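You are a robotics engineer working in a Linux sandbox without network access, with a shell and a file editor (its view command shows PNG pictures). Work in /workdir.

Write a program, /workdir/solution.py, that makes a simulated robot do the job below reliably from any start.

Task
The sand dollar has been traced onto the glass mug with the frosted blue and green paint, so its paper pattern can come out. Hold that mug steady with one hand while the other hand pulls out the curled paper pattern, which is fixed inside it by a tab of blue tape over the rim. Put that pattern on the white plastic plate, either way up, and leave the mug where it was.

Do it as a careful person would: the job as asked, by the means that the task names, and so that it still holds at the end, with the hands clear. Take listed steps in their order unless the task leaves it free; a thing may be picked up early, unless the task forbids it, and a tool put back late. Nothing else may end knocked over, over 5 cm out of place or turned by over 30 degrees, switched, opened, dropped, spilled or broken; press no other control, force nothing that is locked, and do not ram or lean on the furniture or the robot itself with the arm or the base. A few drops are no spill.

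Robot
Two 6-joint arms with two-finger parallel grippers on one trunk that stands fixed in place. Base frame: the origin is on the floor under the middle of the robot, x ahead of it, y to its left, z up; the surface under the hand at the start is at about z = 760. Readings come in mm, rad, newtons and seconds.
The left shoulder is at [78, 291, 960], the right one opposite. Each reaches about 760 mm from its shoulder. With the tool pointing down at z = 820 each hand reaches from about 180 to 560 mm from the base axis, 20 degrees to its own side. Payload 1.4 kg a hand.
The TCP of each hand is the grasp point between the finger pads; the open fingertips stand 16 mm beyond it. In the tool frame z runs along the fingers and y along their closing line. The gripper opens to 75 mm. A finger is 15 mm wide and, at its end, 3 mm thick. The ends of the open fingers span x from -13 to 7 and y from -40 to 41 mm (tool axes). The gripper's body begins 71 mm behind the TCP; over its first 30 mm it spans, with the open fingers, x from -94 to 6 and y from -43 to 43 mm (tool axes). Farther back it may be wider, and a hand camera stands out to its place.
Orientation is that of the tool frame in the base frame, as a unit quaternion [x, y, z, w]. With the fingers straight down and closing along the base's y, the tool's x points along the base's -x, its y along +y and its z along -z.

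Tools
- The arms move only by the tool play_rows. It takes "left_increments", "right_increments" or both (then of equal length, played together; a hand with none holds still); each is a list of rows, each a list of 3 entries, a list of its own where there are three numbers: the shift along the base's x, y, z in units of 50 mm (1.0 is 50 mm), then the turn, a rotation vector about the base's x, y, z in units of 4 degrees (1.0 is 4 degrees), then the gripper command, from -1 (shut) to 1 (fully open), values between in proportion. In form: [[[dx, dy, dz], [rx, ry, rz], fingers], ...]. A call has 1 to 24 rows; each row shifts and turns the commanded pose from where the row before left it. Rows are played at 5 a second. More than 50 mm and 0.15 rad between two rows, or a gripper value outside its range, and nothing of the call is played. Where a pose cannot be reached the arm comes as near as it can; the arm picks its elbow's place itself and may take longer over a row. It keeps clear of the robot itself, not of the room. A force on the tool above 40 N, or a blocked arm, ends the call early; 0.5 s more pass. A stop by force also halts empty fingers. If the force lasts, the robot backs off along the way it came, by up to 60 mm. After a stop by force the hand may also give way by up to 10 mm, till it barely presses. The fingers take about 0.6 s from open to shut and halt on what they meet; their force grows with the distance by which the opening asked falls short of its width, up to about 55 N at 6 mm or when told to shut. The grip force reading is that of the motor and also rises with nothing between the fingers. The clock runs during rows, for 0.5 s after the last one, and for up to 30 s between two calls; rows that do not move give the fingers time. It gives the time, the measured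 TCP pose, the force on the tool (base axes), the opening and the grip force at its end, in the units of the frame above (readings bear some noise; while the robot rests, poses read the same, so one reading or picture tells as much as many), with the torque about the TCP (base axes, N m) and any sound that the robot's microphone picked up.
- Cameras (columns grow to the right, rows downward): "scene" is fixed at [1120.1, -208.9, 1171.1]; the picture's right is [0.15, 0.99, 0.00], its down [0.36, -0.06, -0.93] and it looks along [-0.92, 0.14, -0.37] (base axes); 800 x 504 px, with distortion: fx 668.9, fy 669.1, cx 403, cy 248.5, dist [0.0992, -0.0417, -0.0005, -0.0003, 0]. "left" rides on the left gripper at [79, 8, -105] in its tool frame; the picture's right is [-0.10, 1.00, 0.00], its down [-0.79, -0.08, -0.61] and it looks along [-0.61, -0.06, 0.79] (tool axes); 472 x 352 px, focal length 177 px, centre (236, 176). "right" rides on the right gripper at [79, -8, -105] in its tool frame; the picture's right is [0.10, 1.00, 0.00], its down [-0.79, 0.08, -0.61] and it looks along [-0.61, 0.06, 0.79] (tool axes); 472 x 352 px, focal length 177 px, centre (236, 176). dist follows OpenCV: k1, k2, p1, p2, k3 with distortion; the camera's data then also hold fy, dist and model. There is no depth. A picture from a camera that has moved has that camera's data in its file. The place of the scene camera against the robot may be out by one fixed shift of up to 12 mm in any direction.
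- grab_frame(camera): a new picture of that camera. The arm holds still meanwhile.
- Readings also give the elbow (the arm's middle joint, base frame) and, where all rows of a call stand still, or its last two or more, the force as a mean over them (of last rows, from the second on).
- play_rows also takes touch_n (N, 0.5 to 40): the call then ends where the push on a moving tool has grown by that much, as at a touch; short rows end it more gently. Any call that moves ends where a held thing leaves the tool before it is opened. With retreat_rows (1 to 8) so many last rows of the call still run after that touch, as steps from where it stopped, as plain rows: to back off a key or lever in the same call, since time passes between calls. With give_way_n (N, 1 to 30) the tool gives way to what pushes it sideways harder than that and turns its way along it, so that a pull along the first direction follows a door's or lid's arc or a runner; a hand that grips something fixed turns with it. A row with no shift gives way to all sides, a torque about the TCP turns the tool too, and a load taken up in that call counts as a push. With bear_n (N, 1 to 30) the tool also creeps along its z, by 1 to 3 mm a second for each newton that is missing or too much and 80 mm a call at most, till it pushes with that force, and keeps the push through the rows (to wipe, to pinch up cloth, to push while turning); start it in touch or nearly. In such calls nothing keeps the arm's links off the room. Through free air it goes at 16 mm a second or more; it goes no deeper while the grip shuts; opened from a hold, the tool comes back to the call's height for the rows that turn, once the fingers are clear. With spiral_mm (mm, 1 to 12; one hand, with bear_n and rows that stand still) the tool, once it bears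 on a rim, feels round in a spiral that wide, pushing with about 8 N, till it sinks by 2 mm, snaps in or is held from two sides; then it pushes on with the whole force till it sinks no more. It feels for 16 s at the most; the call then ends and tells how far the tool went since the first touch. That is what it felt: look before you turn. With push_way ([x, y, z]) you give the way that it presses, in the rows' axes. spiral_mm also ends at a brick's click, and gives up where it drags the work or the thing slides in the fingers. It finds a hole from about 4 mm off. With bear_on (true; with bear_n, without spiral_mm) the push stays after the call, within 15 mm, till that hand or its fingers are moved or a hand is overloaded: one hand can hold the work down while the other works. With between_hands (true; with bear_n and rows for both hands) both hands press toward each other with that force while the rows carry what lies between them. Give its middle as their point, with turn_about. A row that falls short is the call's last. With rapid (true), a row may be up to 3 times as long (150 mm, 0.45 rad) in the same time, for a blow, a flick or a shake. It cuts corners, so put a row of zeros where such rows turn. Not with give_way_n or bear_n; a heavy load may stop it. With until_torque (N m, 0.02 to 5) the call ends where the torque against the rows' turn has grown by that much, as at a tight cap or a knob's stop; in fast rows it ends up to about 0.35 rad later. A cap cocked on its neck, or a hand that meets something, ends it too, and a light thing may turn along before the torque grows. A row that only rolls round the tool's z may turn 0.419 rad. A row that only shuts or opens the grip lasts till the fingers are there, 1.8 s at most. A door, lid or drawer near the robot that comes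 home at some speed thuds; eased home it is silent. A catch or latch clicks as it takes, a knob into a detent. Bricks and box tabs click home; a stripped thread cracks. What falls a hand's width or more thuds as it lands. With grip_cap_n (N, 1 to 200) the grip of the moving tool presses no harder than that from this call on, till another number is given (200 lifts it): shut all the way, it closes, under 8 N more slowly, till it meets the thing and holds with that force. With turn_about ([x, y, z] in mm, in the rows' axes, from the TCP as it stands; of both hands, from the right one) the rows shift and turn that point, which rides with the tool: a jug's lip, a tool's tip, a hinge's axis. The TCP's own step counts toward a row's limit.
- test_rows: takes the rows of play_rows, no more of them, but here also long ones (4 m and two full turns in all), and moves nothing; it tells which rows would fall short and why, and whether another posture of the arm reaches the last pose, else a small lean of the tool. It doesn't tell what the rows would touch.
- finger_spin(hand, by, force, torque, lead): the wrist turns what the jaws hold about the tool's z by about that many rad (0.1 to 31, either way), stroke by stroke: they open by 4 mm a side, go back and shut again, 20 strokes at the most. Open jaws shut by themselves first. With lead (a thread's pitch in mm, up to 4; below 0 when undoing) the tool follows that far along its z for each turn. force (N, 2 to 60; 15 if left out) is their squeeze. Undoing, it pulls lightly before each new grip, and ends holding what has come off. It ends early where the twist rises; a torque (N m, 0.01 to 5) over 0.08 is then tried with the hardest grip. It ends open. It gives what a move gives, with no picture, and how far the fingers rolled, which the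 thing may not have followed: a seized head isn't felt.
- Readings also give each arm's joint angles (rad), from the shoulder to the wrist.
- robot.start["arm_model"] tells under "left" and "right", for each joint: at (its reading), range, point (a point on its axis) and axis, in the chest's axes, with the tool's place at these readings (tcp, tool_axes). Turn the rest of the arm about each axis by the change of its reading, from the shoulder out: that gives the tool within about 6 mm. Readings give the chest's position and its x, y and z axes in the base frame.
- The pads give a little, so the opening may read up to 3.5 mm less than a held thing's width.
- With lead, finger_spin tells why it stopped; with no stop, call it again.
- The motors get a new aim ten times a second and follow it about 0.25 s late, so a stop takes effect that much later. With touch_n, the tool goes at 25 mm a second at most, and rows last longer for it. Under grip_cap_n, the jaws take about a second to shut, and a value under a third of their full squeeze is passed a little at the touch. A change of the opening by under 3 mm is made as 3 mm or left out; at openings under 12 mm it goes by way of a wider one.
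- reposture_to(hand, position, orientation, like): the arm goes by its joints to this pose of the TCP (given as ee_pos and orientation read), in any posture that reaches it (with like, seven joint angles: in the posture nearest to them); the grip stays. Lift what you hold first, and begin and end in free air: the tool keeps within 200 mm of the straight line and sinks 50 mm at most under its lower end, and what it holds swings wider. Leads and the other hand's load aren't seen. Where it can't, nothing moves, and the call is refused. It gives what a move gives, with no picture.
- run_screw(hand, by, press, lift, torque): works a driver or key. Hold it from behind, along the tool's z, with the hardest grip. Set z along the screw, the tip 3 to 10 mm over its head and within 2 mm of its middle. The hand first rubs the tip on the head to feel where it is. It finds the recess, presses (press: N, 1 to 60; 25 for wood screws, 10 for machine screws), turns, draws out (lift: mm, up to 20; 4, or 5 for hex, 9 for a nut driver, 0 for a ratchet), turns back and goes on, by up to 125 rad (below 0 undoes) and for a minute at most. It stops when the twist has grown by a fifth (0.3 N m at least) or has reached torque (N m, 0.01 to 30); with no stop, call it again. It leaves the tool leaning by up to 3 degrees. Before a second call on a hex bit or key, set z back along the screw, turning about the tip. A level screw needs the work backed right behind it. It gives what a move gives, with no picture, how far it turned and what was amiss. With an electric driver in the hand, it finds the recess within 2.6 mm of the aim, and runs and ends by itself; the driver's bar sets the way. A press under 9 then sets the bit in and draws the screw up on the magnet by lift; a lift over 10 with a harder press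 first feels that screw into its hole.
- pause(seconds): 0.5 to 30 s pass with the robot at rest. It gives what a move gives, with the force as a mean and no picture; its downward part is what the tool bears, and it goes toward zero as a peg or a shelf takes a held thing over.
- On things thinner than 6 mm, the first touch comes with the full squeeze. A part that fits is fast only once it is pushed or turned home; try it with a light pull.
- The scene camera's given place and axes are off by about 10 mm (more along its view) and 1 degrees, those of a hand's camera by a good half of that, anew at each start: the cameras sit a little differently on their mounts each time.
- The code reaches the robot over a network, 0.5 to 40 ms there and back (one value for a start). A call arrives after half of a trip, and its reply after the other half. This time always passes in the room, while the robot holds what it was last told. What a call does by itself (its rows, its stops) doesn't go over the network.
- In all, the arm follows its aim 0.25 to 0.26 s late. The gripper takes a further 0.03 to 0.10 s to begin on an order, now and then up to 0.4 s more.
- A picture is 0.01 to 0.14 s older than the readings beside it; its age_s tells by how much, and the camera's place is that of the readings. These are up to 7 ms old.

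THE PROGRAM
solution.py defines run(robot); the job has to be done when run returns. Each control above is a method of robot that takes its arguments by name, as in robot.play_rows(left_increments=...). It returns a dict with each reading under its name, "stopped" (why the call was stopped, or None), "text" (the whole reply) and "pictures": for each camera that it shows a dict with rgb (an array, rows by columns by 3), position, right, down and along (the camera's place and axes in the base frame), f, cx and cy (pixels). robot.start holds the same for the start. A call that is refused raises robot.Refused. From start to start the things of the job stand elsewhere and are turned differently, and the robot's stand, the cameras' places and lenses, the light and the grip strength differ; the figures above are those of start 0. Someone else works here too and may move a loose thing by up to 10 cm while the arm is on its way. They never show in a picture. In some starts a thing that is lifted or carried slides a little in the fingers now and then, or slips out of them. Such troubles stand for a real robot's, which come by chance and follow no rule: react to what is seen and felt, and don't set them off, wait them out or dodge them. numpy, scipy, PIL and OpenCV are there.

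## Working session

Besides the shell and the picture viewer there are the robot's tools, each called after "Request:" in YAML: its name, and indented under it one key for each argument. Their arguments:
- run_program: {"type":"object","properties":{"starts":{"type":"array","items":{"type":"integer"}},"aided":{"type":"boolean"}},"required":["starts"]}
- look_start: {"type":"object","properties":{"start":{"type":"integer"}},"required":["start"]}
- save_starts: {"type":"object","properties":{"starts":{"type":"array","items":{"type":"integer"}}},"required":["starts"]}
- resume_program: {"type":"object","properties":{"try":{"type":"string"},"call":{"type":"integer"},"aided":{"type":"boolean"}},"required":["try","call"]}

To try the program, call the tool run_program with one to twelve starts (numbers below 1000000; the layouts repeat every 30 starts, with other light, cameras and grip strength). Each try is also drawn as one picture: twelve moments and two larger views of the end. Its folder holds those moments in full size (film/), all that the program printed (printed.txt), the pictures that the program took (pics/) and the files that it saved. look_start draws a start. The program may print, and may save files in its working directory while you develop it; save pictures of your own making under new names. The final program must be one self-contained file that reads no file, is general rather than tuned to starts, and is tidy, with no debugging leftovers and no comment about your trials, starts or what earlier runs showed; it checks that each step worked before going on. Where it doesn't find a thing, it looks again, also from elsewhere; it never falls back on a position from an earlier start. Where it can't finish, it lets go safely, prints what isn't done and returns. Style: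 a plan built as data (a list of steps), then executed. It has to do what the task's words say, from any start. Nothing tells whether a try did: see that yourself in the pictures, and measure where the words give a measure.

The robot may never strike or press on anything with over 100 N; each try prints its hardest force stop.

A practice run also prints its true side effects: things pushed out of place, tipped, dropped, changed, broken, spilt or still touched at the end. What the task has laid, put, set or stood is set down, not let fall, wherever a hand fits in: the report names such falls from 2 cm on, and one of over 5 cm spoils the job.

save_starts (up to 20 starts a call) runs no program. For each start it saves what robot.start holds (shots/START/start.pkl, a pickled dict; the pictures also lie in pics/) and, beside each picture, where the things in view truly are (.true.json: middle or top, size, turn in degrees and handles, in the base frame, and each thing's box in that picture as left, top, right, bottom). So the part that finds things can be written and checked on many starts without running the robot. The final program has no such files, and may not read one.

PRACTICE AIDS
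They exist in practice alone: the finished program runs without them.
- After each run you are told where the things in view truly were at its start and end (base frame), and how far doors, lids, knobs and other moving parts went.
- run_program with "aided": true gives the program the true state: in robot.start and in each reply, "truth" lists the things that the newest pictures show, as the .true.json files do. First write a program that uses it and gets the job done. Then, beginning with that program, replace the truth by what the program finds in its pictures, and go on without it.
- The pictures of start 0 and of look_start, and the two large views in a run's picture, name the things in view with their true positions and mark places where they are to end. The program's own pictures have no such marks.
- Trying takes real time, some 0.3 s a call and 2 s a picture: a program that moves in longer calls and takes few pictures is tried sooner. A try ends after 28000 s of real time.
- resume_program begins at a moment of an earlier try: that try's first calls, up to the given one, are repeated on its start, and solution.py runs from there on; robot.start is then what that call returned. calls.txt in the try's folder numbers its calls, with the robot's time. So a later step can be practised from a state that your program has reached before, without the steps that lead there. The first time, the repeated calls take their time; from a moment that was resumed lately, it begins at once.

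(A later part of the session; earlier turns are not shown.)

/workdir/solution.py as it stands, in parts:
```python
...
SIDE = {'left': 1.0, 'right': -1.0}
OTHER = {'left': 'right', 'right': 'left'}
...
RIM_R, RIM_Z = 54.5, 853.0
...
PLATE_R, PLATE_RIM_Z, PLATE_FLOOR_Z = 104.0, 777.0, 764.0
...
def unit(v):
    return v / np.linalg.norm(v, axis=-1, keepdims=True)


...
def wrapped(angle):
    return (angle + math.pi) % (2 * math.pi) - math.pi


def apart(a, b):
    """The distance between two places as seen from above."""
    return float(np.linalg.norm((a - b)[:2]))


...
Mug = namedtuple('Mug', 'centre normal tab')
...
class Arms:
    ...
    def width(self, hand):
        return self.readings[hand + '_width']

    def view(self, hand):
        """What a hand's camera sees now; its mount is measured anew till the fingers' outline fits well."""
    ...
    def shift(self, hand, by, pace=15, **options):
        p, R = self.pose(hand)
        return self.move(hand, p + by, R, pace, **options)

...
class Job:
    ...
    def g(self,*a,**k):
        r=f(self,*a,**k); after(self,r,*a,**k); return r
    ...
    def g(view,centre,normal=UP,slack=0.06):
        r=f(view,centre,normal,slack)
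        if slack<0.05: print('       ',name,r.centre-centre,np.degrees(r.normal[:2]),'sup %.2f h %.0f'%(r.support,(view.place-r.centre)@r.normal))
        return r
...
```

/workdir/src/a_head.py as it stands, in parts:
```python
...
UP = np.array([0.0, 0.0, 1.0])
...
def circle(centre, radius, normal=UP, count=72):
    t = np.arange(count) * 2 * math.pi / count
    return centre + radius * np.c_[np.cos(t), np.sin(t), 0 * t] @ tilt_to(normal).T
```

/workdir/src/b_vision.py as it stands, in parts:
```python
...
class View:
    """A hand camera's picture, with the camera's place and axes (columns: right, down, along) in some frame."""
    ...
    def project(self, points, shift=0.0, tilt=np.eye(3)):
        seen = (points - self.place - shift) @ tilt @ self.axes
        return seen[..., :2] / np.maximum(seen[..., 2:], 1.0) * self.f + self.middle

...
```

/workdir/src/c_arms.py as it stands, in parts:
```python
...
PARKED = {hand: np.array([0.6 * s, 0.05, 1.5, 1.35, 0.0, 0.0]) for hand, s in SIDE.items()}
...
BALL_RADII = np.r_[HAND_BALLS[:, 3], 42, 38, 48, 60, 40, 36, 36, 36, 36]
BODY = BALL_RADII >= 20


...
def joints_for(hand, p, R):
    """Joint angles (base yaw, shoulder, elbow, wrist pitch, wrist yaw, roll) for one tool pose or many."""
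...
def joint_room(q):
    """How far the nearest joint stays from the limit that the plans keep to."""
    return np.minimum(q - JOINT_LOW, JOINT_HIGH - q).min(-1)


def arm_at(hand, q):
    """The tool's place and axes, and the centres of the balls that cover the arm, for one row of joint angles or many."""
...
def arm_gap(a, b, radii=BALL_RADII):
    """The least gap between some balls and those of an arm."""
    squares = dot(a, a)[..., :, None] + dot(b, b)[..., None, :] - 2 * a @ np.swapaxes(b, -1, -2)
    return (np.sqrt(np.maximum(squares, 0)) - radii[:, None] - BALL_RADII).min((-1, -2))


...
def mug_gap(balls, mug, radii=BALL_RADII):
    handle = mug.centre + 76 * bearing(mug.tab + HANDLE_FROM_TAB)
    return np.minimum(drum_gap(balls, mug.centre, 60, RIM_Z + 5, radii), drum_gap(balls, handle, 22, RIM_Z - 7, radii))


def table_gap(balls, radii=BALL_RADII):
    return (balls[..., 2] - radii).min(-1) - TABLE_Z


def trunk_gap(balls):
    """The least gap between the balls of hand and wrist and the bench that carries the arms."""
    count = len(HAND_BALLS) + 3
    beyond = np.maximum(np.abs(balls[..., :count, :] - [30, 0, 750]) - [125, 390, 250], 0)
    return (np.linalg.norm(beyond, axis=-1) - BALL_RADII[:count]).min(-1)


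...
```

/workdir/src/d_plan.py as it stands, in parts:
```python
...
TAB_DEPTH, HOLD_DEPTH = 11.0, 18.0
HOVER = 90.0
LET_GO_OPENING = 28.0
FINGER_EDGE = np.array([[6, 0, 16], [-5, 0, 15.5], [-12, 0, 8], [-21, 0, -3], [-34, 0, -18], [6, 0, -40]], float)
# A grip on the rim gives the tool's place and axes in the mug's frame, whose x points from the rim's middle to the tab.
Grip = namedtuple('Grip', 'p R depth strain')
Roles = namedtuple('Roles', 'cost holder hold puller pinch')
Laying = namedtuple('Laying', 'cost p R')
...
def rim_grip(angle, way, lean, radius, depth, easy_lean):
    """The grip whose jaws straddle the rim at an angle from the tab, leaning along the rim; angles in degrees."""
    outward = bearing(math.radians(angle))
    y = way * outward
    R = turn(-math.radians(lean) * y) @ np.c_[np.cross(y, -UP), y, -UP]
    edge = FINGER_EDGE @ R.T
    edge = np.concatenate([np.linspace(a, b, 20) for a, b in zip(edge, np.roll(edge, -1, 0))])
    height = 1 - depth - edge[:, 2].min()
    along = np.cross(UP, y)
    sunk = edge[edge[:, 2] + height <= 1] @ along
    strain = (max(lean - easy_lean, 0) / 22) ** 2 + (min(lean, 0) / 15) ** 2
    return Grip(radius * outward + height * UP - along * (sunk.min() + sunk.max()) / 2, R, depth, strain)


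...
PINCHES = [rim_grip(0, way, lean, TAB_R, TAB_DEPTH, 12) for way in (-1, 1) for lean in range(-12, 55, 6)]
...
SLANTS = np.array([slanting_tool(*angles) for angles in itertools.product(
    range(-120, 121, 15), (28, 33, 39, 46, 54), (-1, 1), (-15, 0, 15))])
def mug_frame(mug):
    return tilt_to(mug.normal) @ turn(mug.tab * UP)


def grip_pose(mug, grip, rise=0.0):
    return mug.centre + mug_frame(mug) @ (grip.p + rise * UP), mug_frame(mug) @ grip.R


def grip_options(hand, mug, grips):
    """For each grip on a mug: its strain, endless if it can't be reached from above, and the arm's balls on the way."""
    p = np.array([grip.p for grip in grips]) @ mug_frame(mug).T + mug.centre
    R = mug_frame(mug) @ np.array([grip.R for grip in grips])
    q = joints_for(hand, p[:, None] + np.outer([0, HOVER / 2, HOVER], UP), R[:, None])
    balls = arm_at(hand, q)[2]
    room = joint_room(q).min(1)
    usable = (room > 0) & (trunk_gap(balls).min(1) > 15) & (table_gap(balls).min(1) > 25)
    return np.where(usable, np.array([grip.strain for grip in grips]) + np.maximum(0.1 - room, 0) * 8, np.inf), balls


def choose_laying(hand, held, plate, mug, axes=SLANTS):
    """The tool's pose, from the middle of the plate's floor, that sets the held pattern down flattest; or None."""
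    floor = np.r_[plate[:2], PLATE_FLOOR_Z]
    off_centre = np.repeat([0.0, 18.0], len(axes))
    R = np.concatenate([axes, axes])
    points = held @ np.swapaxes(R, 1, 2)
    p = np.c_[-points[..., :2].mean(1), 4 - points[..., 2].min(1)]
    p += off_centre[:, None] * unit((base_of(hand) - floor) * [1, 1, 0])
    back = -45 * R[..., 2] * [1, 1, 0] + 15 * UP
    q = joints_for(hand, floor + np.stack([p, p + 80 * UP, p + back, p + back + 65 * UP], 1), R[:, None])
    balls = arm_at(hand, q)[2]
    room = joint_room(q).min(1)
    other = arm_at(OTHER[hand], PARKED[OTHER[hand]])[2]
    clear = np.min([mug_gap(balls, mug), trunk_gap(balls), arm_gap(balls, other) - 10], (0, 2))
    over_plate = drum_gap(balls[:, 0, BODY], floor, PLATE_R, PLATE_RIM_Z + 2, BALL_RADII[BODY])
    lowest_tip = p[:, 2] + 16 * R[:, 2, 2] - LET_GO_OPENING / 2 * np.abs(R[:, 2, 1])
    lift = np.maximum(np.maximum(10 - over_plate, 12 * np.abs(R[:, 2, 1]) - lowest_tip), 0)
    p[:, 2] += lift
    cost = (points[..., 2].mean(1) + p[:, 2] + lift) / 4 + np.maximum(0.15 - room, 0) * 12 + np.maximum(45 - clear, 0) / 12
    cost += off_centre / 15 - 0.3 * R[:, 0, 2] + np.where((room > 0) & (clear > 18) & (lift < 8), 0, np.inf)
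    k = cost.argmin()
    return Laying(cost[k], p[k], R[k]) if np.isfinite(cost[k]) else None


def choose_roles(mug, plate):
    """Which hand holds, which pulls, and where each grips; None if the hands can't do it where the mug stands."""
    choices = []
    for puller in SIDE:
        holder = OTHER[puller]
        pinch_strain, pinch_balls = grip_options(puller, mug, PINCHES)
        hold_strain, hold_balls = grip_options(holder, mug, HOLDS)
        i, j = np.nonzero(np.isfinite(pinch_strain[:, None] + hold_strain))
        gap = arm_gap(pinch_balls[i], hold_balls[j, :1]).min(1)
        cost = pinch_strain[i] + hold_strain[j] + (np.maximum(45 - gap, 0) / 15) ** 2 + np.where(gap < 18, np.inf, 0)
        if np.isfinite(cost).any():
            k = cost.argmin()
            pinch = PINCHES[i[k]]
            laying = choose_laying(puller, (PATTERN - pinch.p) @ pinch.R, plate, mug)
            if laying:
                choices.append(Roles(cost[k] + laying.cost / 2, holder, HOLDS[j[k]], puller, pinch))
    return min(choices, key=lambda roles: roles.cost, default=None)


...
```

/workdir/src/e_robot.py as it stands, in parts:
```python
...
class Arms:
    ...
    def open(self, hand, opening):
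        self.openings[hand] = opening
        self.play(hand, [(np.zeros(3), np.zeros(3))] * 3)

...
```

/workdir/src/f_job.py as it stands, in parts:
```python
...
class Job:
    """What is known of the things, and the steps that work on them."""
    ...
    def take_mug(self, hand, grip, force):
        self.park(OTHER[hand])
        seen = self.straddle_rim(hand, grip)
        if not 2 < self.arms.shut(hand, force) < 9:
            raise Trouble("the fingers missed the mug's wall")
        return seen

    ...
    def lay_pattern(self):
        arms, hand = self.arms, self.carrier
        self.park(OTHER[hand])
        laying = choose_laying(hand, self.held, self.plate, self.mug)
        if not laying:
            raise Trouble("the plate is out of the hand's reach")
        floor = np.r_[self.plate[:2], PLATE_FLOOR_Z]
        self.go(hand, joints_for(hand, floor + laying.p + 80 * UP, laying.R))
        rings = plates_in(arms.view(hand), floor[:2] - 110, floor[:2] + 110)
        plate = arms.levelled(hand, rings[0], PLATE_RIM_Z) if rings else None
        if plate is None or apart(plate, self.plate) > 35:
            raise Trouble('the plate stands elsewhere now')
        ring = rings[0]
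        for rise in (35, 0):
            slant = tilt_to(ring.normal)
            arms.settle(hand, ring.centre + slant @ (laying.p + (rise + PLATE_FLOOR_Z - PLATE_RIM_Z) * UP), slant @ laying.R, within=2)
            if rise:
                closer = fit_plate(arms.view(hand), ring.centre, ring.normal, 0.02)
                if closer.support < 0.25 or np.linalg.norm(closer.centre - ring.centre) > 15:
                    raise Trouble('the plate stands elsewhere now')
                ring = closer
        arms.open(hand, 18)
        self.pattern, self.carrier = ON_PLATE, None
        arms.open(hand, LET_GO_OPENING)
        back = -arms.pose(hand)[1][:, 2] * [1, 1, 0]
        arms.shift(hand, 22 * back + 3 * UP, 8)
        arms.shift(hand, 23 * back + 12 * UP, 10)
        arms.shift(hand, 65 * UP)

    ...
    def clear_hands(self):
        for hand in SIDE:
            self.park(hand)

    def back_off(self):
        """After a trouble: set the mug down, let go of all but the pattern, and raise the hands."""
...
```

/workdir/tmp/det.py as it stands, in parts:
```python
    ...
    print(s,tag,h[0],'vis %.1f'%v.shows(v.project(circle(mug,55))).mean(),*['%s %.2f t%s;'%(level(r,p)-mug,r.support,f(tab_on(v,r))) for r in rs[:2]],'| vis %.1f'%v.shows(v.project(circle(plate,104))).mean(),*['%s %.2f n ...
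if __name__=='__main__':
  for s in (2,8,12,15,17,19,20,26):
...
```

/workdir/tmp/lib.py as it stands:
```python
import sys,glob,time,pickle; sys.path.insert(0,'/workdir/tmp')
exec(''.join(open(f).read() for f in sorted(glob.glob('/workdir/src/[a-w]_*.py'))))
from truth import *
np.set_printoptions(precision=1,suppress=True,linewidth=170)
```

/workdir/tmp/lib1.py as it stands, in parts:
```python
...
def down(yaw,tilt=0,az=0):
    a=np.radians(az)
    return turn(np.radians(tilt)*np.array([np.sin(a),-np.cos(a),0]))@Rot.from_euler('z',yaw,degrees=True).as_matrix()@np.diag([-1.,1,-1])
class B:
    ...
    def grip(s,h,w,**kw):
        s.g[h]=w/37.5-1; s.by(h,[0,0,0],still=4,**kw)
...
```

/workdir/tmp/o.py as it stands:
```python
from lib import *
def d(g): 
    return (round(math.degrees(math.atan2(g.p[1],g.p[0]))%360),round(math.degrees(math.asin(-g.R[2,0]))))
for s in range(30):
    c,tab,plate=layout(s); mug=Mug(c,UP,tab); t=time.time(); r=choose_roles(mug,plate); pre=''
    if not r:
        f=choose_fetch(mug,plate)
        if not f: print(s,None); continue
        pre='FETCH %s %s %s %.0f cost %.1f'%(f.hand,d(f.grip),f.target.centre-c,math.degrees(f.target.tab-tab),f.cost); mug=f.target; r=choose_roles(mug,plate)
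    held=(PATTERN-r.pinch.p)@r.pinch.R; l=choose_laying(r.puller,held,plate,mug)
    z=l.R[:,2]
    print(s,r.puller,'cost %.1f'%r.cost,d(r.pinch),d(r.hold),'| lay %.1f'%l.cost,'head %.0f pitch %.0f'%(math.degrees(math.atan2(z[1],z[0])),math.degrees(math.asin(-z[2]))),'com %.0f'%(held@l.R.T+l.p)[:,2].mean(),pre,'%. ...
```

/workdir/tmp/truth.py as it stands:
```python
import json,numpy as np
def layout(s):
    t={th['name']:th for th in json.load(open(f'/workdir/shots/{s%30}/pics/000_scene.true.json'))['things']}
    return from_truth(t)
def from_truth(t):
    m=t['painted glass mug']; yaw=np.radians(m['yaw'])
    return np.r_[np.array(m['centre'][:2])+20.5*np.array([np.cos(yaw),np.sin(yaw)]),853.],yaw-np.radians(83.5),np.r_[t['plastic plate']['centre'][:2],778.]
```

Request:
run_program:
  starts: [0,1,2,3,5,8]

```text
start 0: the program ran to its end; ended at 84 s after 61 calls; force stops 0; side effects: none; picture: runs/010_start0/film.png
truly, at the start (base frame, mm): painted glass mug middle [465.0, 138.0, 807.0], turned -123.0 degrees; taped pattern middle [412.0, 130.0, 822.0], turned -123.0 degrees; plastic plate middle [413.0, -216.0, 769.0], turned -47.0 degrees
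truly, at the end (base frame, mm): painted glass mug middle [479.0, 138.0, 807.0], turned -135.0 degrees; taped pattern middle [398.0, -193.0, 774.0], turned -134.0 degrees; plastic plate middle [406.0, -206.0, 769.0], turned -47.0 degrees; stirring stick middle [620.0, -500.0, 761.0], turned -84.0 degrees
truly, parts that move: grey bottle flip lid turns from 0 (shut) to 150 (open) degrees: -0 at the start, -0 to -0 on the way, -0 at the end
t0 find the plate
    t0 plate left [ 399.2 -204.1  777. ]
t0 find the mug
    t0 mug left (array([454. , 120.2]), 154, True, 'read', array([447.5, 120. , 845.6]), array([2.6, 0.1]))
    t4 mug left (array([457.5, 125.8]), 153, True, 'read', array([452.6, 125.8, 851.6]), array([2.5, 0. ]))
t4 have the mug within reach of both hands
    roles left 6.4 (3, -12) (166, 38) [np.float64(1.0), 0.0]
t4 hold the mug
    t11 mug right (array([462.7, 123.6]), 155, True, 'read', array([465.3, 123.7, 860.7]), array([-1.8, -0.1]))
        fit_rim [ 1.9 -1.9  0.7] [-2.   0.1] sup 0.66 h 96
        fit_rim [-1.4  0.3 -0.4] [-2.   0.2] sup 0.61 h 72
    t25 shut right 4.2 28.1 [507.7  89.3 862.8]
t25 pull the pattern out
    t28 mug left (array([467.5, 123.9]), 142, True, 'read', array([461.3, 121.6, 852.5]), array([3.6, 1.3]))
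        fit_rim [1.6 2.9 2.2] [3.4 1.1] sup 0.59 h 182
        fit_rim [ 1.2  0.4 -0.1] [3.2 1.3] sup 0.67 h 152
    t41 shut left 11.4 20.8 [420.7 156.7 864.2]
    t42 left [422.5 157.  873.6] [-1.8, 0.3, -1.9] 10.6 ['heard: pop']
t47 let go of the mug
t50 lay the pattern on the plate
        fit_plate [ 0.6 -0.9 -0. ] [ 0.2 -0.5] sup 0.60 h 82
t73 see that the pattern lies on the plate
t81 take the hands clear
Done.

start 1: the program ran to its end; ended at 103 s after 71 calls; force stops 0; side effects: none; picture: runs/010_start1/film.png
truly, at the start (base frame, mm): painted glass mug middle [472.0, 133.0, 807.0], turned -12.0 degrees; taped pattern middle [499.0, 87.0, 822.0], turned -12.0 degrees; plastic plate middle [432.0, -132.0, 769.0], turned -140.0 degrees
truly, at the end (base frame, mm): painted glass mug middle [475.0, 125.0, 807.0], turned -10.0 degrees; taped pattern middle [419.0, -156.0, 774.0], turned 14.0 degrees; plastic plate middle [427.0, -148.0, 769.0], turned -147.0 degrees; stirring stick middle [620.0, -500.0, 761.0], turned -84.0 degrees
truly, parts that move: grey bottle flip lid turns from 0 (shut) to 150 (open) degrees: -0 at the start, -0 to -0 on the way, -0 at the end
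t0 find the plate
    t0 plate left [ 405.3 -108.2  777. ]
t0 find the mug
    t0 mug left (array([479.5, 127.8]), 267, True, 'read', array([477.8, 142.5, 824. ]), array([ 0.5, -4.8]))
    t5 mug left (array([492.9, 120.6]), 267, True, 'read', array([501. , 124.1, 856.2]), array([-4.2, -1.8]))
t5 have the mug within reach of both hands
    roles right 8.0 (355, 54) (145, 22) [np.float64(0.98), 0.0]
t5 hold the mug
    t12 mug left (array([494.3, 123.4]), 267, True, 'read', array([500. , 126.6, 852.7]), array([-3.6, -2. ]))
        fit_rim [-2.  -1.3  1.2] [-3.7 -1.9] sup 0.68 h 134
        fit_rim [-2.1 -2.6 -0.2] [-3.6 -2.1] sup 0.61 h 110
    t26 shut left 4.2 26.7 [526.9 163.8 860.1]
t26 pull the pattern out
    t30 mug right (array([514. , 119.4]), 272, True, 'read', array([511.7, 123.1, 847.1]), array([ 1.2, -2. ]))
        fit_rim [0.5 0.9 0.6] [ 2.2 -1.9] sup 0.53 h 61
        fit_rim [ 1.2 -1.5 -1.2] [ 2.5 -1.5] sup 0.41 h 32
    t43 right [511.3  69.9 849.8] [-2.0, -1.1, 2.4] 9.5 ['heard: pop']
    t43 shut right 9.5 30.2 [511.3  69.9 849.8]
t49 let go of the mug
t52 lay the pattern on the plate
Couldn't lay the pattern on the plate: the plate stands elsewhere now
t62 find the plate
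    t66 plate right [ 437.3 -138.1  777. ]
t66 find the mug
    t69 mug left (array([497.8, 114.3]), 267, False, 'read', array([506.7, 118.8, 861.3]), array([-3.6, -1.8]))
    t72 mug left (array([497.2, 112.9]), 267, False, 'read', array([503.8, 115.7, 859. ]), array([-3.8, -1.6]))
t72 lay the pattern on the plate
        fit_plate [ 3.4 -0.5 -2.1] [ 4.8 -2.1] sup 0.64 h 132
t96 see that the pattern lies on the plate
t100 take the hands clear
Done.

start 2: the program ran to its end; ended at 92 s after 47 calls; force stops 0; side effects: none; picture: runs/010_start2/film.png
truly, at the start (base frame, mm): painted glass mug middle [556.0, -75.0, 807.0], turned 36.0 degrees; taped pattern middle [608.0, -86.0, 822.0], turned 36.0 degrees; plastic plate middle [518.0, -360.0, 769.0], turned 22.0 degrees; blank glass mug middle [713.0, 631.0, 807.0], turned 70.0 degrees
truly, at the end (base frame, mm): painted glass mug middle [556.0, -75.0, 807.0], turned 36.0 degrees; taped pattern middle [608.0, -86.0, 822.0], turned 36.0 degrees; plastic plate middle [518.0, -360.0, 769.0], turned 22.0 degrees; blue-stained cup middle [863.0, -177.0, 820.0], turned -90.0 degrees; soft-grip round brush middle [849.0, -48.0, 764.0], turned 22.0 degrees; soft-grip flat brush middle [850.0, -35.0, 765.0], turned 18.0 degrees; paper towel middle [862.0, -67.0, 761.0], its own corners [[731.0, -39.0, 761.0], [787.0, -178.0, 761.0], [993.0, -95.0, 761.0], [938.0, 43.0, 761.0]], 100% lying open; upturned paint cap middle [845.0, 71.0, 768.0], turned -70.0 degrees
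t0 plate right None
    t4 plate left [ 531.5 -336.6  777. ]
t4 find the mug
    t4 mug left None
    t4 mug right None
    t8 mug left None
    t11 mug right None
    t14 mug left (array([587.8, -58.4]), 316, True, 'read', array([581.4, -61.3, 849.5]), array([2.2, 1. ]))
    t17 mug right (array([580.1, -69.8]), 317, True, 'read', array([570.9, -74.5, 837.2]), array([4.7, 2.4]))
t17 have the mug within reach of both hands
    roles right 9.4 (355, 42) (218, 62) [np.float64(1.0), np.float64(1.0)]
t17 hold the mug
    t26 mug left (array([ 541.3, -162.9]), 317, False, 'read', array([ 531.4, -158.5,  840.4]), array([ 5.6, -2.5]))
Couldn't hold the mug: the mug stands elsewhere now
t26 find the plate
    t29 plate right [ 515.2 -361.5  777. ]
t29 find the mug
    t36 mug right (array([578.8, -71.5]), 317, True, 'read', array([565.6, -78.5, 835.7]), array([4.9, 2.6]))
    t38 mug right (array([579.5, -69.6]), 317, True, 'read', array([570.6, -74.2, 836.1]), array([4.6, 2.3]))
t38 have the mug within reach of both hands
    roles right 9.4 (355, 42) (218, 62) [np.float64(1.0), np.float64(1.0)]
t38 hold the mug
    t48 mug left (array([ 536.4, -160.7]), 317, False, 'read', array([ 530.8, -154.8,  840.8]), array([ 3.2, -3.4]))
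Couldn't hold the mug: the mug stands elsewhere now
t48 find the plate
    t51 plate right [ 515.5 -358.   777. ]
t51 find the mug
    t58 mug right (array([579.2, -71.9]), 316, True, 'read', array([565.6, -79.2, 835.7]), array([4.9, 2.6]))
    t60 mug right (array([579.5, -69.8]), 317, True, 'read', array([570.3, -74.6, 834.7]), array([4.6, 2.4]))
t60 have the mug within reach of both hands
    roles right 9.4 (355, 42) (218, 62) [np.float64(1.0), np.float64(1.0)]
t60 hold the mug
    t70 mug left (array([ 537.8, -151.4]), 317, False, 'read', array([ 531.1, -149.9,  844.4]), array([ 3.9, -0.9]))
Couldn't hold the mug: the mug stands elsewhere now
t70 find the plate
    t72 plate right [ 517.  -356.8  777. ]
t72 find the mug
    t80 mug right (array([579.4, -71.8]), 316, True, 'read', array([565.8, -78.9, 835.4]), array([4.9, 2.6]))
    t82 mug right (array([579.6, -69.6]), 317, True, 'read', array([570.3, -74.2, 836. ]), array([4.7, 2.4]))
t82 have the mug within reach of both hands
    roles right 9.4 (355, 42) (218, 62) [np.float64(1.0), np.float64(1.0)]
t82 hold the mug
    t92 mug left (array([ 537.7, -152.3]), 317, False, 'read', array([ 530.1, -151.3,  844.4]), array([ 4.3, -0.6]))
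Couldn't hold the mug: the mug stands elsewhere now

start 3: the program ran to its end; ended at 72 s after 51 calls; force stops 0; side effects: none; picture: runs/010_start3/film.png
truly, at the start (base frame, mm): painted glass mug middle [414.0, 130.0, 807.0], turned -35.0 degrees; taped pattern middle [420.0, 77.0, 822.0], turned -35.0 degrees; plastic plate middle [460.0, -245.0, 769.0], turned -54.0 degrees
truly, at the end (base frame, mm): painted glass mug middle [420.0, 124.0, 807.0], turned -29.0 degrees; taped pattern middle [446.0, -257.0, 774.0], turned -12.0 degrees; plastic plate middle [461.0, -253.0, 769.0], turned -59.0 degrees; stirring stick middle [620.0, -500.0, 761.0], turned -84.0 degrees
t0 find the plate
    t0 plate left None
    t0 plate right [ 450.6 -248.9  777. ]
t0 find the mug
    t0 mug left (array([428.6, 107.7]), 244, True, 'read', array([437.3, 102.9, 863.7]), array([-5.7,  3.2]))
    t5 mug left (array([430.1, 102.6]), 243, True, 'read', array([439.3,  95.7, 861. ]), array([-5. ,  3.7]))
t5 have the mug within reach of both hands
    roles right 8.9 (354, 36) (156, 54) [np.float64(0.9), np.float64(1.0)]
t5 hold the mug
    t12 mug left (array([426.7, 114. ]), 244, True, 'read', array([433.8, 111.4, 872.2]), array([-6.8,  2.5]))
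        fit_rim [-3.4  2.5  3.2] [-6.7  1.8] sup 0.57 h 55
        fit_rim [-2.9 -0.9 -1.9] [-6.6  1.4] sup 0.49 h 35
    t23 shut left 4.9 25.7 [468.5 145.9 874.2]
t23 pull the pattern out
    t27 mug right (array([438.3, 117.9]), 250, True, 'read', array([442.7, 120.3, 862.6]), array([-2.6, -1.4]))
        fit_rim [-0.2 -1.4  0. ] [-2.5 -1.8] sup 0.58 h 98
        fit_rim [-1.4 -1.2 -0.9] [-2.4 -1.8] sup 0.58 h 69
    t38 right [419.3  67.2 865.2] [-1.5, -1.8, 0.1] 10.1 ['heard: pop']
    t38 shut right 10.1 24.0 [419.3  67.2 865.2]
t44 let go of the mug
t47 lay the pattern on the plate
        fit_plate [ 0.4  0.1 -0.7] [ 1.1 -0.9] sup 0.62 h 119
t66 see that the pattern lies on the plate
t69 take the hands clear
Done.

start 5: the program ran to its end; ended at 86 s after 66 calls; force stops 0; side effects: none; picture: runs/010_start5/film.png
truly, at the start (base frame, mm): painted glass mug middle [370.0, 223.0, 807.0], turned -147.0 degrees; taped pattern middle [319.0, 237.0, 822.0], turned -147.0 degrees; plastic plate middle [411.0, -113.0, 769.0], turned 101.0 degrees; masking tape roll middle [691.0, 259.0, 772.0], turned -65.0 degrees
truly, at the end (base frame, mm): painted glass mug middle [369.0, 230.0, 807.0], turned -154.0 degrees; taped pattern middle [406.0, -99.0, 774.0], turned -166.0 degrees; plastic plate middle [410.0, -112.0, 769.0], turned 101.0 degrees; stirring stick middle [570.0, -550.0, 761.0], turned -84.0 degrees; mixing cup middle [620.0, -435.0, 780.0], turned -90.0 degrees; blank glass mug middle [613.0, 631.0, 807.0], turned 70.0 degrees
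t0 find the plate
    t0 plate left [ 395.9 -108.8  777. ]
t0 find the mug
    t0 mug left (array([352.4, 209.1]), 129, True, 'read', array([355.5, 207.6, 855.5]), array([-1.9,  0.9]))
    t4 mug left (array([353.3, 210.2]), 129, True, 'read', array([357. , 207.1, 853. ]), array([-1.9,  1.6]))
t4 have the mug within reach of both hands
    roles left 6.3 (4, 0) (181, 38) [np.float64(1.0), 0.0]
t4 hold the mug
    t10 mug right (array([349.6, 221.3]), 128, True, 'read', array([347.7, 225.6, 866.3]), array([ 1.3, -3. ]))
        fit_rim [-0.4 -0.5  0.1] [ 1.4 -3.1] sup 0.66 h 94
        fit_rim [ 1.9 -2.  -0.3] [ 1.4 -3. ] sup 0.59 h 71
    t28 shut right 4.3 23.8 [384.9 182.4 863.4]
t28 pull the pattern out
    t30 mug left (array([355.9, 221.4]), 122, True, 'read', array([358.1, 219.1, 855.6]), array([-1.3,  1.4]))
        fit_rim [-1.1  2.2 -0.4] [-1.5  1.3] sup 0.72 h 182
        fit_rim [-1.4 -0.   0. ] [-1.7  1.5] sup 0.68 h 150
    t42 shut left 10.2 25.4 [324.8 266.6 859. ]
    t43 left [324.2 266.3 871.3] [0.2, -0.7, -1.9] 9.9 ['heard: pop']
t48 let go of the mug
t51 lay the pattern on the plate
        fit_plate [-1.7  1.3 -0.3] [-3.5  2.3] sup 0.63 h 80
t75 see that the pattern lies on the plate
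t83 take the hands clear
Done.

start 8: the program ran to its end; ended at 77 s after 53 calls; force stops 0; side effects: none; picture: runs/010_start8/film.png
truly, at the start (base frame, mm): painted glass mug middle [470.0, 76.0, 807.0], turned -114.0 degrees; taped pattern middle [419.0, 59.0, 822.0], turned -114.0 degrees; plastic plate middle [416.0, -342.0, 769.0], turned -9.0 degrees; mixing cup middle [670.0, -385.0, 780.0], turned -90.0 degrees; blank glass mug middle [663.0, 681.0, 807.0], turned 70.0 degrees; stirring stick middle [620.0, -500.0, 761.0], turned -84.0 degrees
truly, at the end (base frame, mm): painted glass mug middle [463.0, 73.0, 807.0], turned -112.0 degrees; taped pattern middle [407.0, -346.0, 769.0], turned 172.0 degrees; plastic plate middle [416.0, -342.0, 769.0], turned -9.0 degrees; stirring stick middle [620.0, -500.0, 761.0], turned -84.0 degrees
truly, parts that move: grey bottle flip lid turns from 0 (shut) to 150 (open) degrees: -0 at the start, -0 to -0 on the way, -0 at the end
t0 find the plate
    t0 plate left None
    t0 plate right [ 406.4 -338.9  777. ]
t0 find the mug
    t0 mug left None
    t0 mug right (array([481. ,  53.1]), 155, True, 'read', array([482. ,  54.1, 856.8]), array([-0.6, -0.6]))
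    t8 mug left (array([465.2,  58.4]), 167, True, 'read', array([461.2,  60. , 849.3]), array([ 2. , -0.8]))
t8 have the mug within reach of both hands
    roles right 7.1 (6, 48) (204, 30) [np.float64(0.98), np.float64(1.0)]
t8 hold the mug
    t14 mug left (array([463.2,  57.8]), 169, True, 'read', array([459.4,  58.6, 851.9]), array([ 2.4, -0.5]))
        fit_rim [ 0.9 -0.6  0.5] [ 2.5 -0.5] sup 0.67 h 110
        fit_rim [ 0.9 -0.5  0.1] [ 2.6 -0.6] sup 0.57 h 89
    t25 shut left 4.3 23.0 [513.8  71.3 850.7]
t25 pull the pattern out
    t29 mug right (array([457.5,  56.4]), 159, True, 'read', array([453.9,  61. , 857.3]), array([ 2.3, -2.9]))
        fit_rim [ 1.5 -0.9  0.3] [ 2.3 -3.1] sup 0.58 h 77
        fit_rim [ 0.5 -0.5 -0.4] [ 2.3 -3. ] sup 0.47 h 44
    t41 shut right 10.1 26.5 [403.8  75.2 864.2]
    t44 right [406.3  70.3 908.4] [-0.4, 0.5, -3.2] 9.7 ['heard: pop']
t48 let go of the mug
t51 lay the pattern on the plate
        fit_plate [ 1.  -2.7 -1.9] [ 0.9 -1.8] sup 0.62 h 110
t72 see that the pattern lies on the plate
t75 take the hands clear
Done.
```

View /workdir/runs/010_start1/film.png

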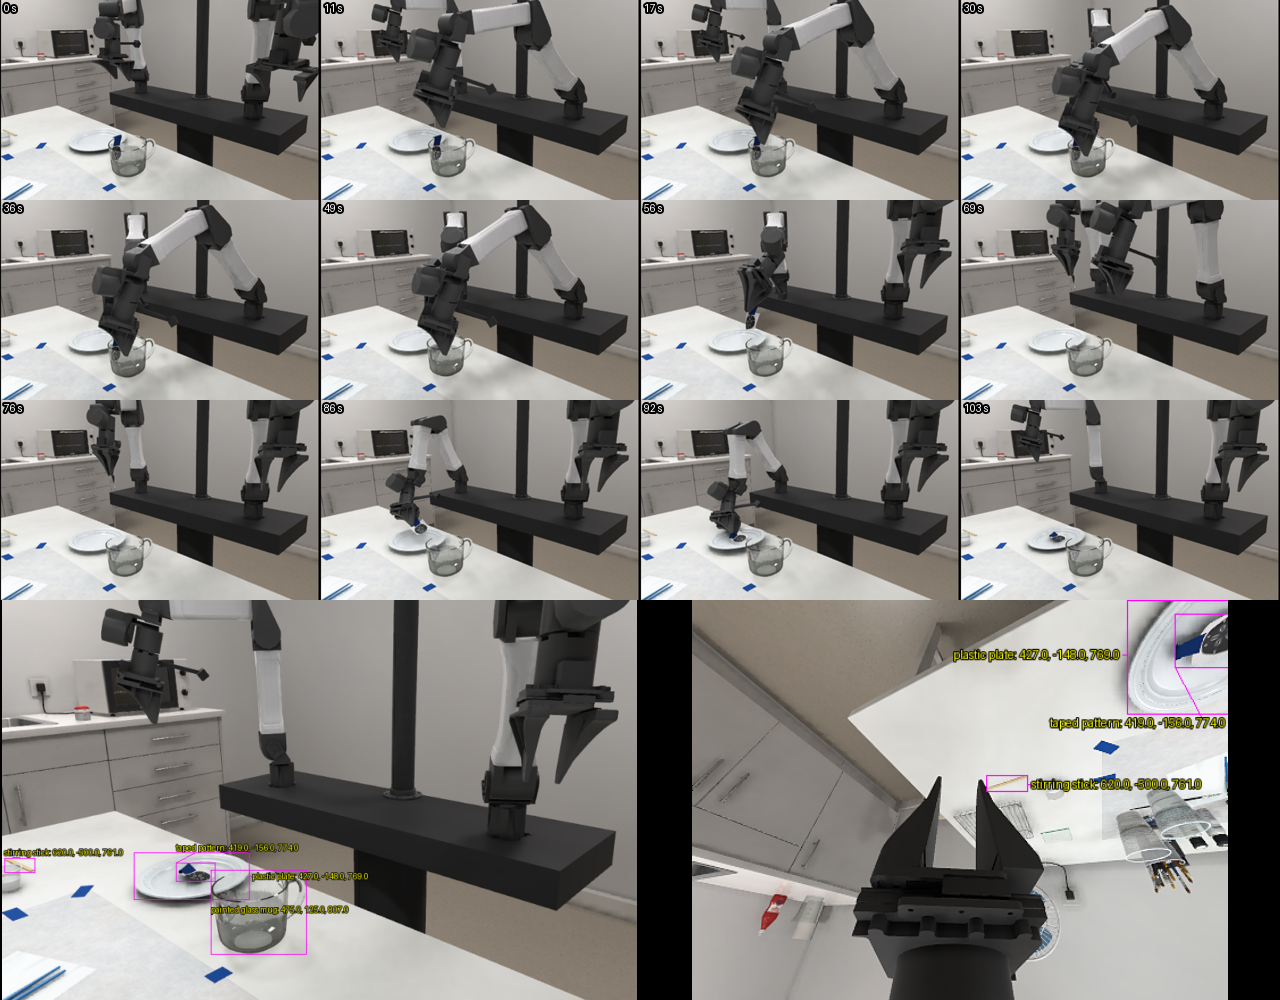

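```bash
cd /workdir; tail -22 runs/010_start1/calls.txt | cut -c1-260; cat > tmp/v.py <<'EOF'
from lib import *
def load(run):
    out=[]
    for h,rgb,f,mid,place,axes,free,pose,t in pickle.load(open(f'/workdir/runs/{run}/log.pkl','rb')):
        v=View(dict(rgb=rgb,f=f,cx=mid[0]+.5,cy=mid[1]+.5),place,axes); v.free=free.astype(np.float32); v.hand=h; v.pose=pose; v.t=t; out.append(v)
    return out
def sheet(vs,cols=3,draw=None):
    ims=[]
    for v in vs:
        im=np.ascontiguousarray(v.rgb[...,::-1].astype(np.uint8))
        if draw: draw(v,im)
        cv2.putText(im,'%s %.0f'%(v.hand,v.t),(4,345),0,.6,(0,0,255),2); ims.append(im)
    while len(ims)%cols: ims.append(ims[0]*0)
    cv2.imwrite('/workdir/tmp/z.png',np.vstack([np.hstack(ims[i:i+cols]) for i in range(0,len(ims),cols)]))
def ring(v,im,c,r,n=UP,col=(0,0,255)):
    for u in v.project(circle(c,r,n)): cv2.circle(im,(int(u[0]+.5),int(u[1]+.5)),0,col,-1)
if __name__=='__main__':
    vs=load(sys.argv[1]); print([(i,v.hand[0],round(v.t)) for i,v in enumerate(vs)])
    if len(sys.argv)>2: vs=[vs[int(i)] for i in sys.argv[2].split(',')]
    sheet(vs)
EOF
python tmp/v.py 010_start2 0,2,5,7,8,9
```

```text
50 71.7 s grab_frame
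51 75.8 s play_rows
52 80.8 s play_rows
53 80.8 s grab_frame
54 82.9 s play_rows
55 83.6 s play_rows
56 84.3 s play_rows
57 85.1 s play_rows
58 85.8 s play_rows
59 86.5 s play_rows
60 86.6 s grab_frame
61 88.0 s play_rows
62 88.7 s play_rows
63 89.4 s play_rows
64 90.8 s play_rows
65 91.9 s play_rows
66 93.2 s play_rows
67 94.5 s play_rows
68 96.3 s play_rows
69 99.9 s play_rows
70 99.9 s grab_frame
71 103.1 s play_rows
[(0, 'l', 0), (1, 'r', 0), (2, 'l', 4), (3, 'l', 4), (4, 'r', 4), (5, 'l', 8), (6, 'r', 11), (7, 'l', 14), (8, 'r', 17), (9, 'l', 26), (10, 'r', 29), (11, 'r', 36), (12, 'r', 38), (13, 'l', 48), (14, 'r', 51), (15, 'r', 58), (16, 'r', 60), (17, 'l', 70), (18, 'r', 72), (19, 'r', 80), (20, 'r', 82), (21, 'l', 92)]
```

View /workdir/tmp/z.png

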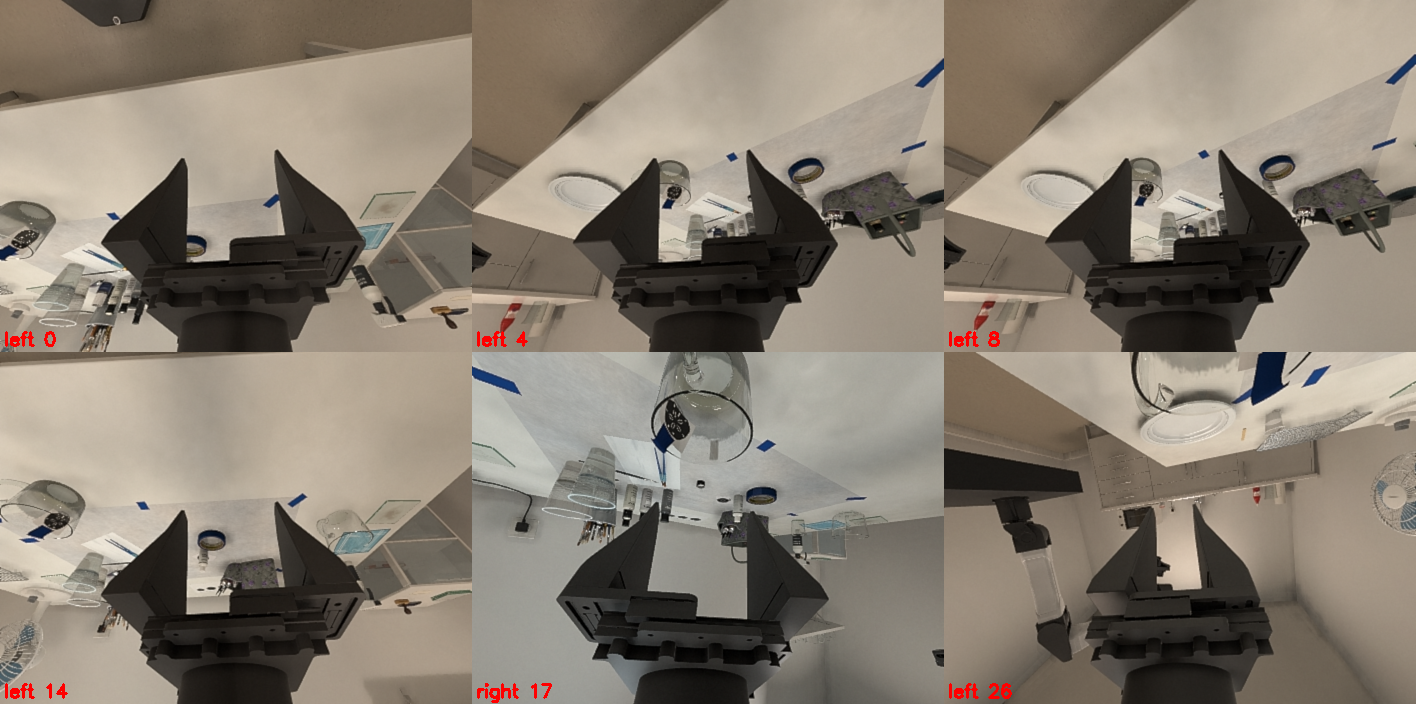

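```bash
cd /workdir; python - <<'EOF'
s=open('src/d_plan.py').read()
s=s.replace("Grip = namedtuple('Grip', 'p R depth strain')","Grip = namedtuple('Grip', 'p R way_in depth strain')")
s=s.replace('''    return Grip(radius * outward + height * UP - along * (sunk.min() + sunk.max()) / 2, R, depth, strain)
''','''    p = radius * outward + height * UP - along * (sunk.min() + sunk.max()) / 2
    return Grip(p, R, UP + along * np.clip((lean - 25) / 55, 0, 1), depth, strain)
''')
s=s.replace("(grip.p + rise * UP), mug_frame(mug) @ grip.R","(grip.p + rise * grip.way_in), mug_frame(mug) @ grip.R")
a=s.index('def grip_options'); b=s.index('def choose_laying')
s=s[:a]+'''def grip_options(hand, mug, grips, pull=0.0):
    """For each grip: its strain, endless if it's out of reach on the way in or in a pull up, and the arm's balls there."""
    frame = mug_frame(mug)
    p = np.array([grip.p + np.r_[np.outer([0, HOVER / 2, HOVER], grip.way_in), np.outer([pull / 2, pull], UP)] for grip in grips])
    q = joints_for(hand, mug.centre + p @ frame.T, frame @ np.array([grip.R for grip in grips])[:, None])
    balls = arm_at(hand, q)[2]
    room = joint_room(q).min(1)
    usable = (room > 0) & (trunk_gap(balls).min(1) > 15) & (table_gap(balls).min(1) > 25)
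    return np.where(usable, np.array([grip.strain for grip in grips]) + np.maximum(0.1 - room, 0) * 8, np.inf), balls


'''+s[b:]
s=s.replace("grip_options(puller, mug, PINCHES)","grip_options(puller, mug, PINCHES, PULL)")
s=s.replace("HOVER = 90.0\nLET_GO_OPENING = 28.0","HOVER, PULL = 90.0, 100.0\nLET_GO_OPENING = 26.0")
a=s.index('def choose_laying'); b=s.index('def choose_roles')
s=s[:a]+'''def way_back(R):
    """The shift that draws slanting fingers out from under what they have laid down."""
    return -40 * unit(R[..., 2] * [1, 1, 0]) + 17 * UP


def choose_laying(hand, held, plate, mug):
    """The tool's pose, from the middle of the plate's floor, that sets the held pattern down flattest; or None."""
    floor = np.r_[plate[:2], PLATE_FLOOR_Z]
    off_centre = np.repeat([0.0, -18.0, 14.0], len(SLANTS))
    R = np.concatenate([SLANTS] * 3)
    points = held @ np.swapaxes(R, 1, 2)
    p = np.c_[-points[..., :2].mean(1), 3 - points[..., 2].min(1)] + off_centre[:, None] * unit(R[..., 2] * [1, 1, 0])
    way = np.stack([p, p + way_back(R) / 2, p + way_back(R), p + way_back(R) + 65 * UP, p + 85 * UP], 1)
    q = joints_for(hand, floor + way, R[:, None])
    room = joint_room(q).min(1)
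    if not (room > 0).any():
        return None
    off_centre, R, points, p, q, room = (values[room > 0] for values in (off_centre, R, points, p, q, room))
    balls = arm_at(hand, q)[2]
    other = arm_at(OTHER[hand], PARKED[OTHER[hand]])[2]
    clear = np.min([mug_gap(balls, mug), trunk_gap(balls), arm_gap(balls, other) - 10], (0, 2))
    lift = np.maximum(7 - plate_gap(balls, floor).min(1), 0)
    p[:, 2] += lift
    cost = (points[..., 2].mean(1) + p[:, 2] + lift / 2) / 4 + np.maximum(0.15 - room, 0) * 12 + np.maximum(45 - clear, 0) / 12
    cost += np.abs(off_centre) / 25 - 0.3 * R[:, 0, 2] + np.where((clear > 18) & (lift < 12), 0, np.inf)
    k = cost.argmin()
    return Laying(cost[k], p[k], R[k]) if np.isfinite(cost[k]) else None


'''+s[b:]
open('src/d_plan.py','w').write(s)
s=open('src/c_arms.py').read()
s=s.replace("BODY = BALL_RADII >= 20\n","")
s=s.replace('''def table_gap(''','''def plate_gap(balls, floor):
    """The least gap between an arm's balls and the plate's floor and brim."""
    aside = np.maximum(np.abs(np.linalg.norm(balls[..., :2] - floor[:2], axis=-1) - PLATE_R + 13) - 13, 0)
    brim = np.hypot(aside, np.maximum(balls[..., 2] - PLATE_RIM_Z - 2, 0))
    return (np.minimum(brim, balls[..., 2] - floor[2]) - BALL_RADII).min(-1)


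def table_gap(''')
open('src/c_arms.py','w').write(s)
s=open('src/f_job.py').read()
s=s.replace('''        back = -arms.pose(hand)[1][:, 2] * [1, 1, 0]
        arms.shift(hand, 22 * back + 3 * UP, 8)
        arms.shift(hand, 23 * back + 12 * UP, 10)
''','''        arms.shift(hand, slant @ way_back(laying.R), 8)
''')
open('src/f_job.py','w').write(s)
EOF
python tmp/o.py
cat > src/y_exp.py <<'EOF'

def truth(robot):
    r=robot.grab_frame(camera='scene'); m={x['name']:x for x in r['truth']}['painted glass mug']; yaw=np.radians(m['yaw'])
    return Mug(np.r_[np.array(m['centre'][:2])+20.5*np.array([np.cos(yaw),np.sin(yaw)]),853.],UP,yaw-np.radians(83.5)),m['tilt']
def run(robot):
    job=Job(robot); arms=job.arms
    for h in SIDE: arms.view(h)
    job.mug,_=truth(robot); job.clear_hands(); rng=np.random.default_rng(int(job.mug.centre[0]))
    for hand in SIDE:
      for lean in (0,22,38,54):
        for off in (0,5,10) if lean else (-5,0,5):
            job.mug,_=truth(robot)
            c=[(a,w) for a in range(100,231,5) for w in (-1,1)]
            gs=[rim_grip(a,w,lean,RIM_R,HOLD_DEPTH,22) for a,w in c]
            ok=np.nonzero(np.isfinite(grip_options(hand,job.mug,gs)[0]))[0]
            if not len(ok): continue
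            k=rng.choice(ok); g=gs[k]; a,w=c[k]; g=g._replace(p=g.p+off*np.cross(UP,g.R[:,1]))
            try:
                job.take_mug(hand,g,25); m,tilt=truth(robot); wd=arms.width(hand)
                arms.open(hand,32); arms.shift(hand,80*g.way_in@mug_frame(job.mug).T)
                print('RES',hand,'lean',lean,'off',off,'angle',a,'way',w,'turn',round(math.degrees(wrapped(m.tab-job.mug.tab))),'shift %.0f'%apart(m.centre,job.mug.centre),'tilt',tilt,'w',wd)
            except Trouble as t: print('RES',hand,lean,off,t); job.back_off()
EOF
cat src/[a-w]_*.py src/y_exp.py > solution.py
```

```text
0 left cost 6.4 (4, 0) (181, 38) | lay 5.8 head -45 pitch 33 com 24  0.8s
1 right cost 8.3 (355, 54) (144, 30) | lay 4.4 head 45 pitch 39 com 18  0.2s
2 right cost 9.0 (354, 36) (156, 54) | lay 4.5 head 15 pitch 39 com 19  0.2s
3 right cost 5.5 (355, 30) (223, -10) | lay 5.0 head 45 pitch 39 com 21 FETCH left (130, 22) [0. 0. 0.] 40 cost 6.9 2.3s
4 right cost 6.9 (354, 48) (193, -10) | lay 4.8 head 45 pitch 39 com 20  0.2s
5 left cost 6.4 (4, 0) (181, 38) | lay 5.8 head -45 pitch 33 com 24  0.2s
6 right cost 6.2 (355, 42) (178, -10) | lay 5.2 head 75 pitch 39 com 21  0.5s
7 left cost 7.6 (4, 12) (214, 54) | lay 6.1 head -75 pitch 28 com 25  0.2s
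8 left cost 6.7 (3, -12) (167, 46) | lay 5.2 head -45 pitch 33 com 22  0.2s
9 left cost 8.1 (357, -12) (233, 62) | lay 4.2 head -60 pitch 28 com 17  0.2s
10 left cost 9.4 (355, 18) (182, 62) | lay 5.5 head 15 pitch 39 com 23  0.4s
11 left cost 7.4 (5, 18) (156, 54) | lay 5.6 head -75 pitch 39 com 23  0.1s
12 right cost 6.6 (357, -12) (201, 54) | lay 4.3 head -45 pitch 28 com 17 FETCH right (90, 14) [0. 0. 0.] 65 cost 8.8 3.7s
13 left cost 8.8 (355, 54) (121, 38) | lay 4.4 head -30 pitch 39 com 18  0.1s
14 right cost 6.6 (357, -12) (204, 38) | lay 6.2 head -45 pitch 39 com 25  4.1s
15 right cost 7.0 (5, 42) (204, 38) | lay 3.8 head 15 pitch 28 com 16  0.2s
16 left cost 7.1 (4, 0) (181, 38) | lay 7.2 head -60 pitch 54 com 29  0.4s
17 right cost 6.7 (5, 54) (192, -10) | lay 3.8 head 30 pitch 33 com 16 FETCH left (90, 22) [-64.1 -28.1   0. ] -20 cost 8.9 6.3s
18 right cost 6.8 (356, 12) (173, 46) | lay 5.8 head 30 pitch 39 com 24  0.4s
19 left cost 7.5 (5, 24) (199, 54) | lay 4.6 head -45 pitch 33 com 19  0.1s
20 right cost 6.9 (5, 54) (207, -10) | lay 3.8 head 15 pitch 33 com 16 FETCH left (90, 14) [ -69.2 -144.2    0. ] 0 cost 10.4 6.1s
21 left cost 6.9 (4, 12) (197, 46) | lay 5.2 head -60 pitch 33 com 20  0.4s
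22 right cost 6.6 (357, -12) (203, 46) | lay 4.3 head -60 pitch 28 com 17  0.2s
23 left cost 7.9 (4, 12) (182, 46) | lay 7.5 head -45 pitch 54 com 30  0.4s
24 left cost 6.9 (4, 0) (181, 38) | lay 6.6 head -90 pitch 33 com 24  0.2s
25 right cost 5.5 (5, 42) (177, -10) | lay 3.9 head 45 pitch 28 com 16 FETCH left (90, 22) [-68.3 -15.2   0. ] -20 cost 7.7 3.3s
26 left cost 5.8 (4, -6) (166, 38) | lay 5.4 head -30 pitch 33 com 22  1.8s
27 left cost 8.0 (4, 6) (169, 54) | lay 5.9 head -60 pitch 28 com 19  0.2s
28 right cost 6.7 (5, 18) (173, 46) | lay 4.8 head 30 pitch 33 com 20  0.2s
29 left cost 6.6 (4, 0) (181, 38) | lay 5.8 head -45 pitch 33 com 24  0.1s
```

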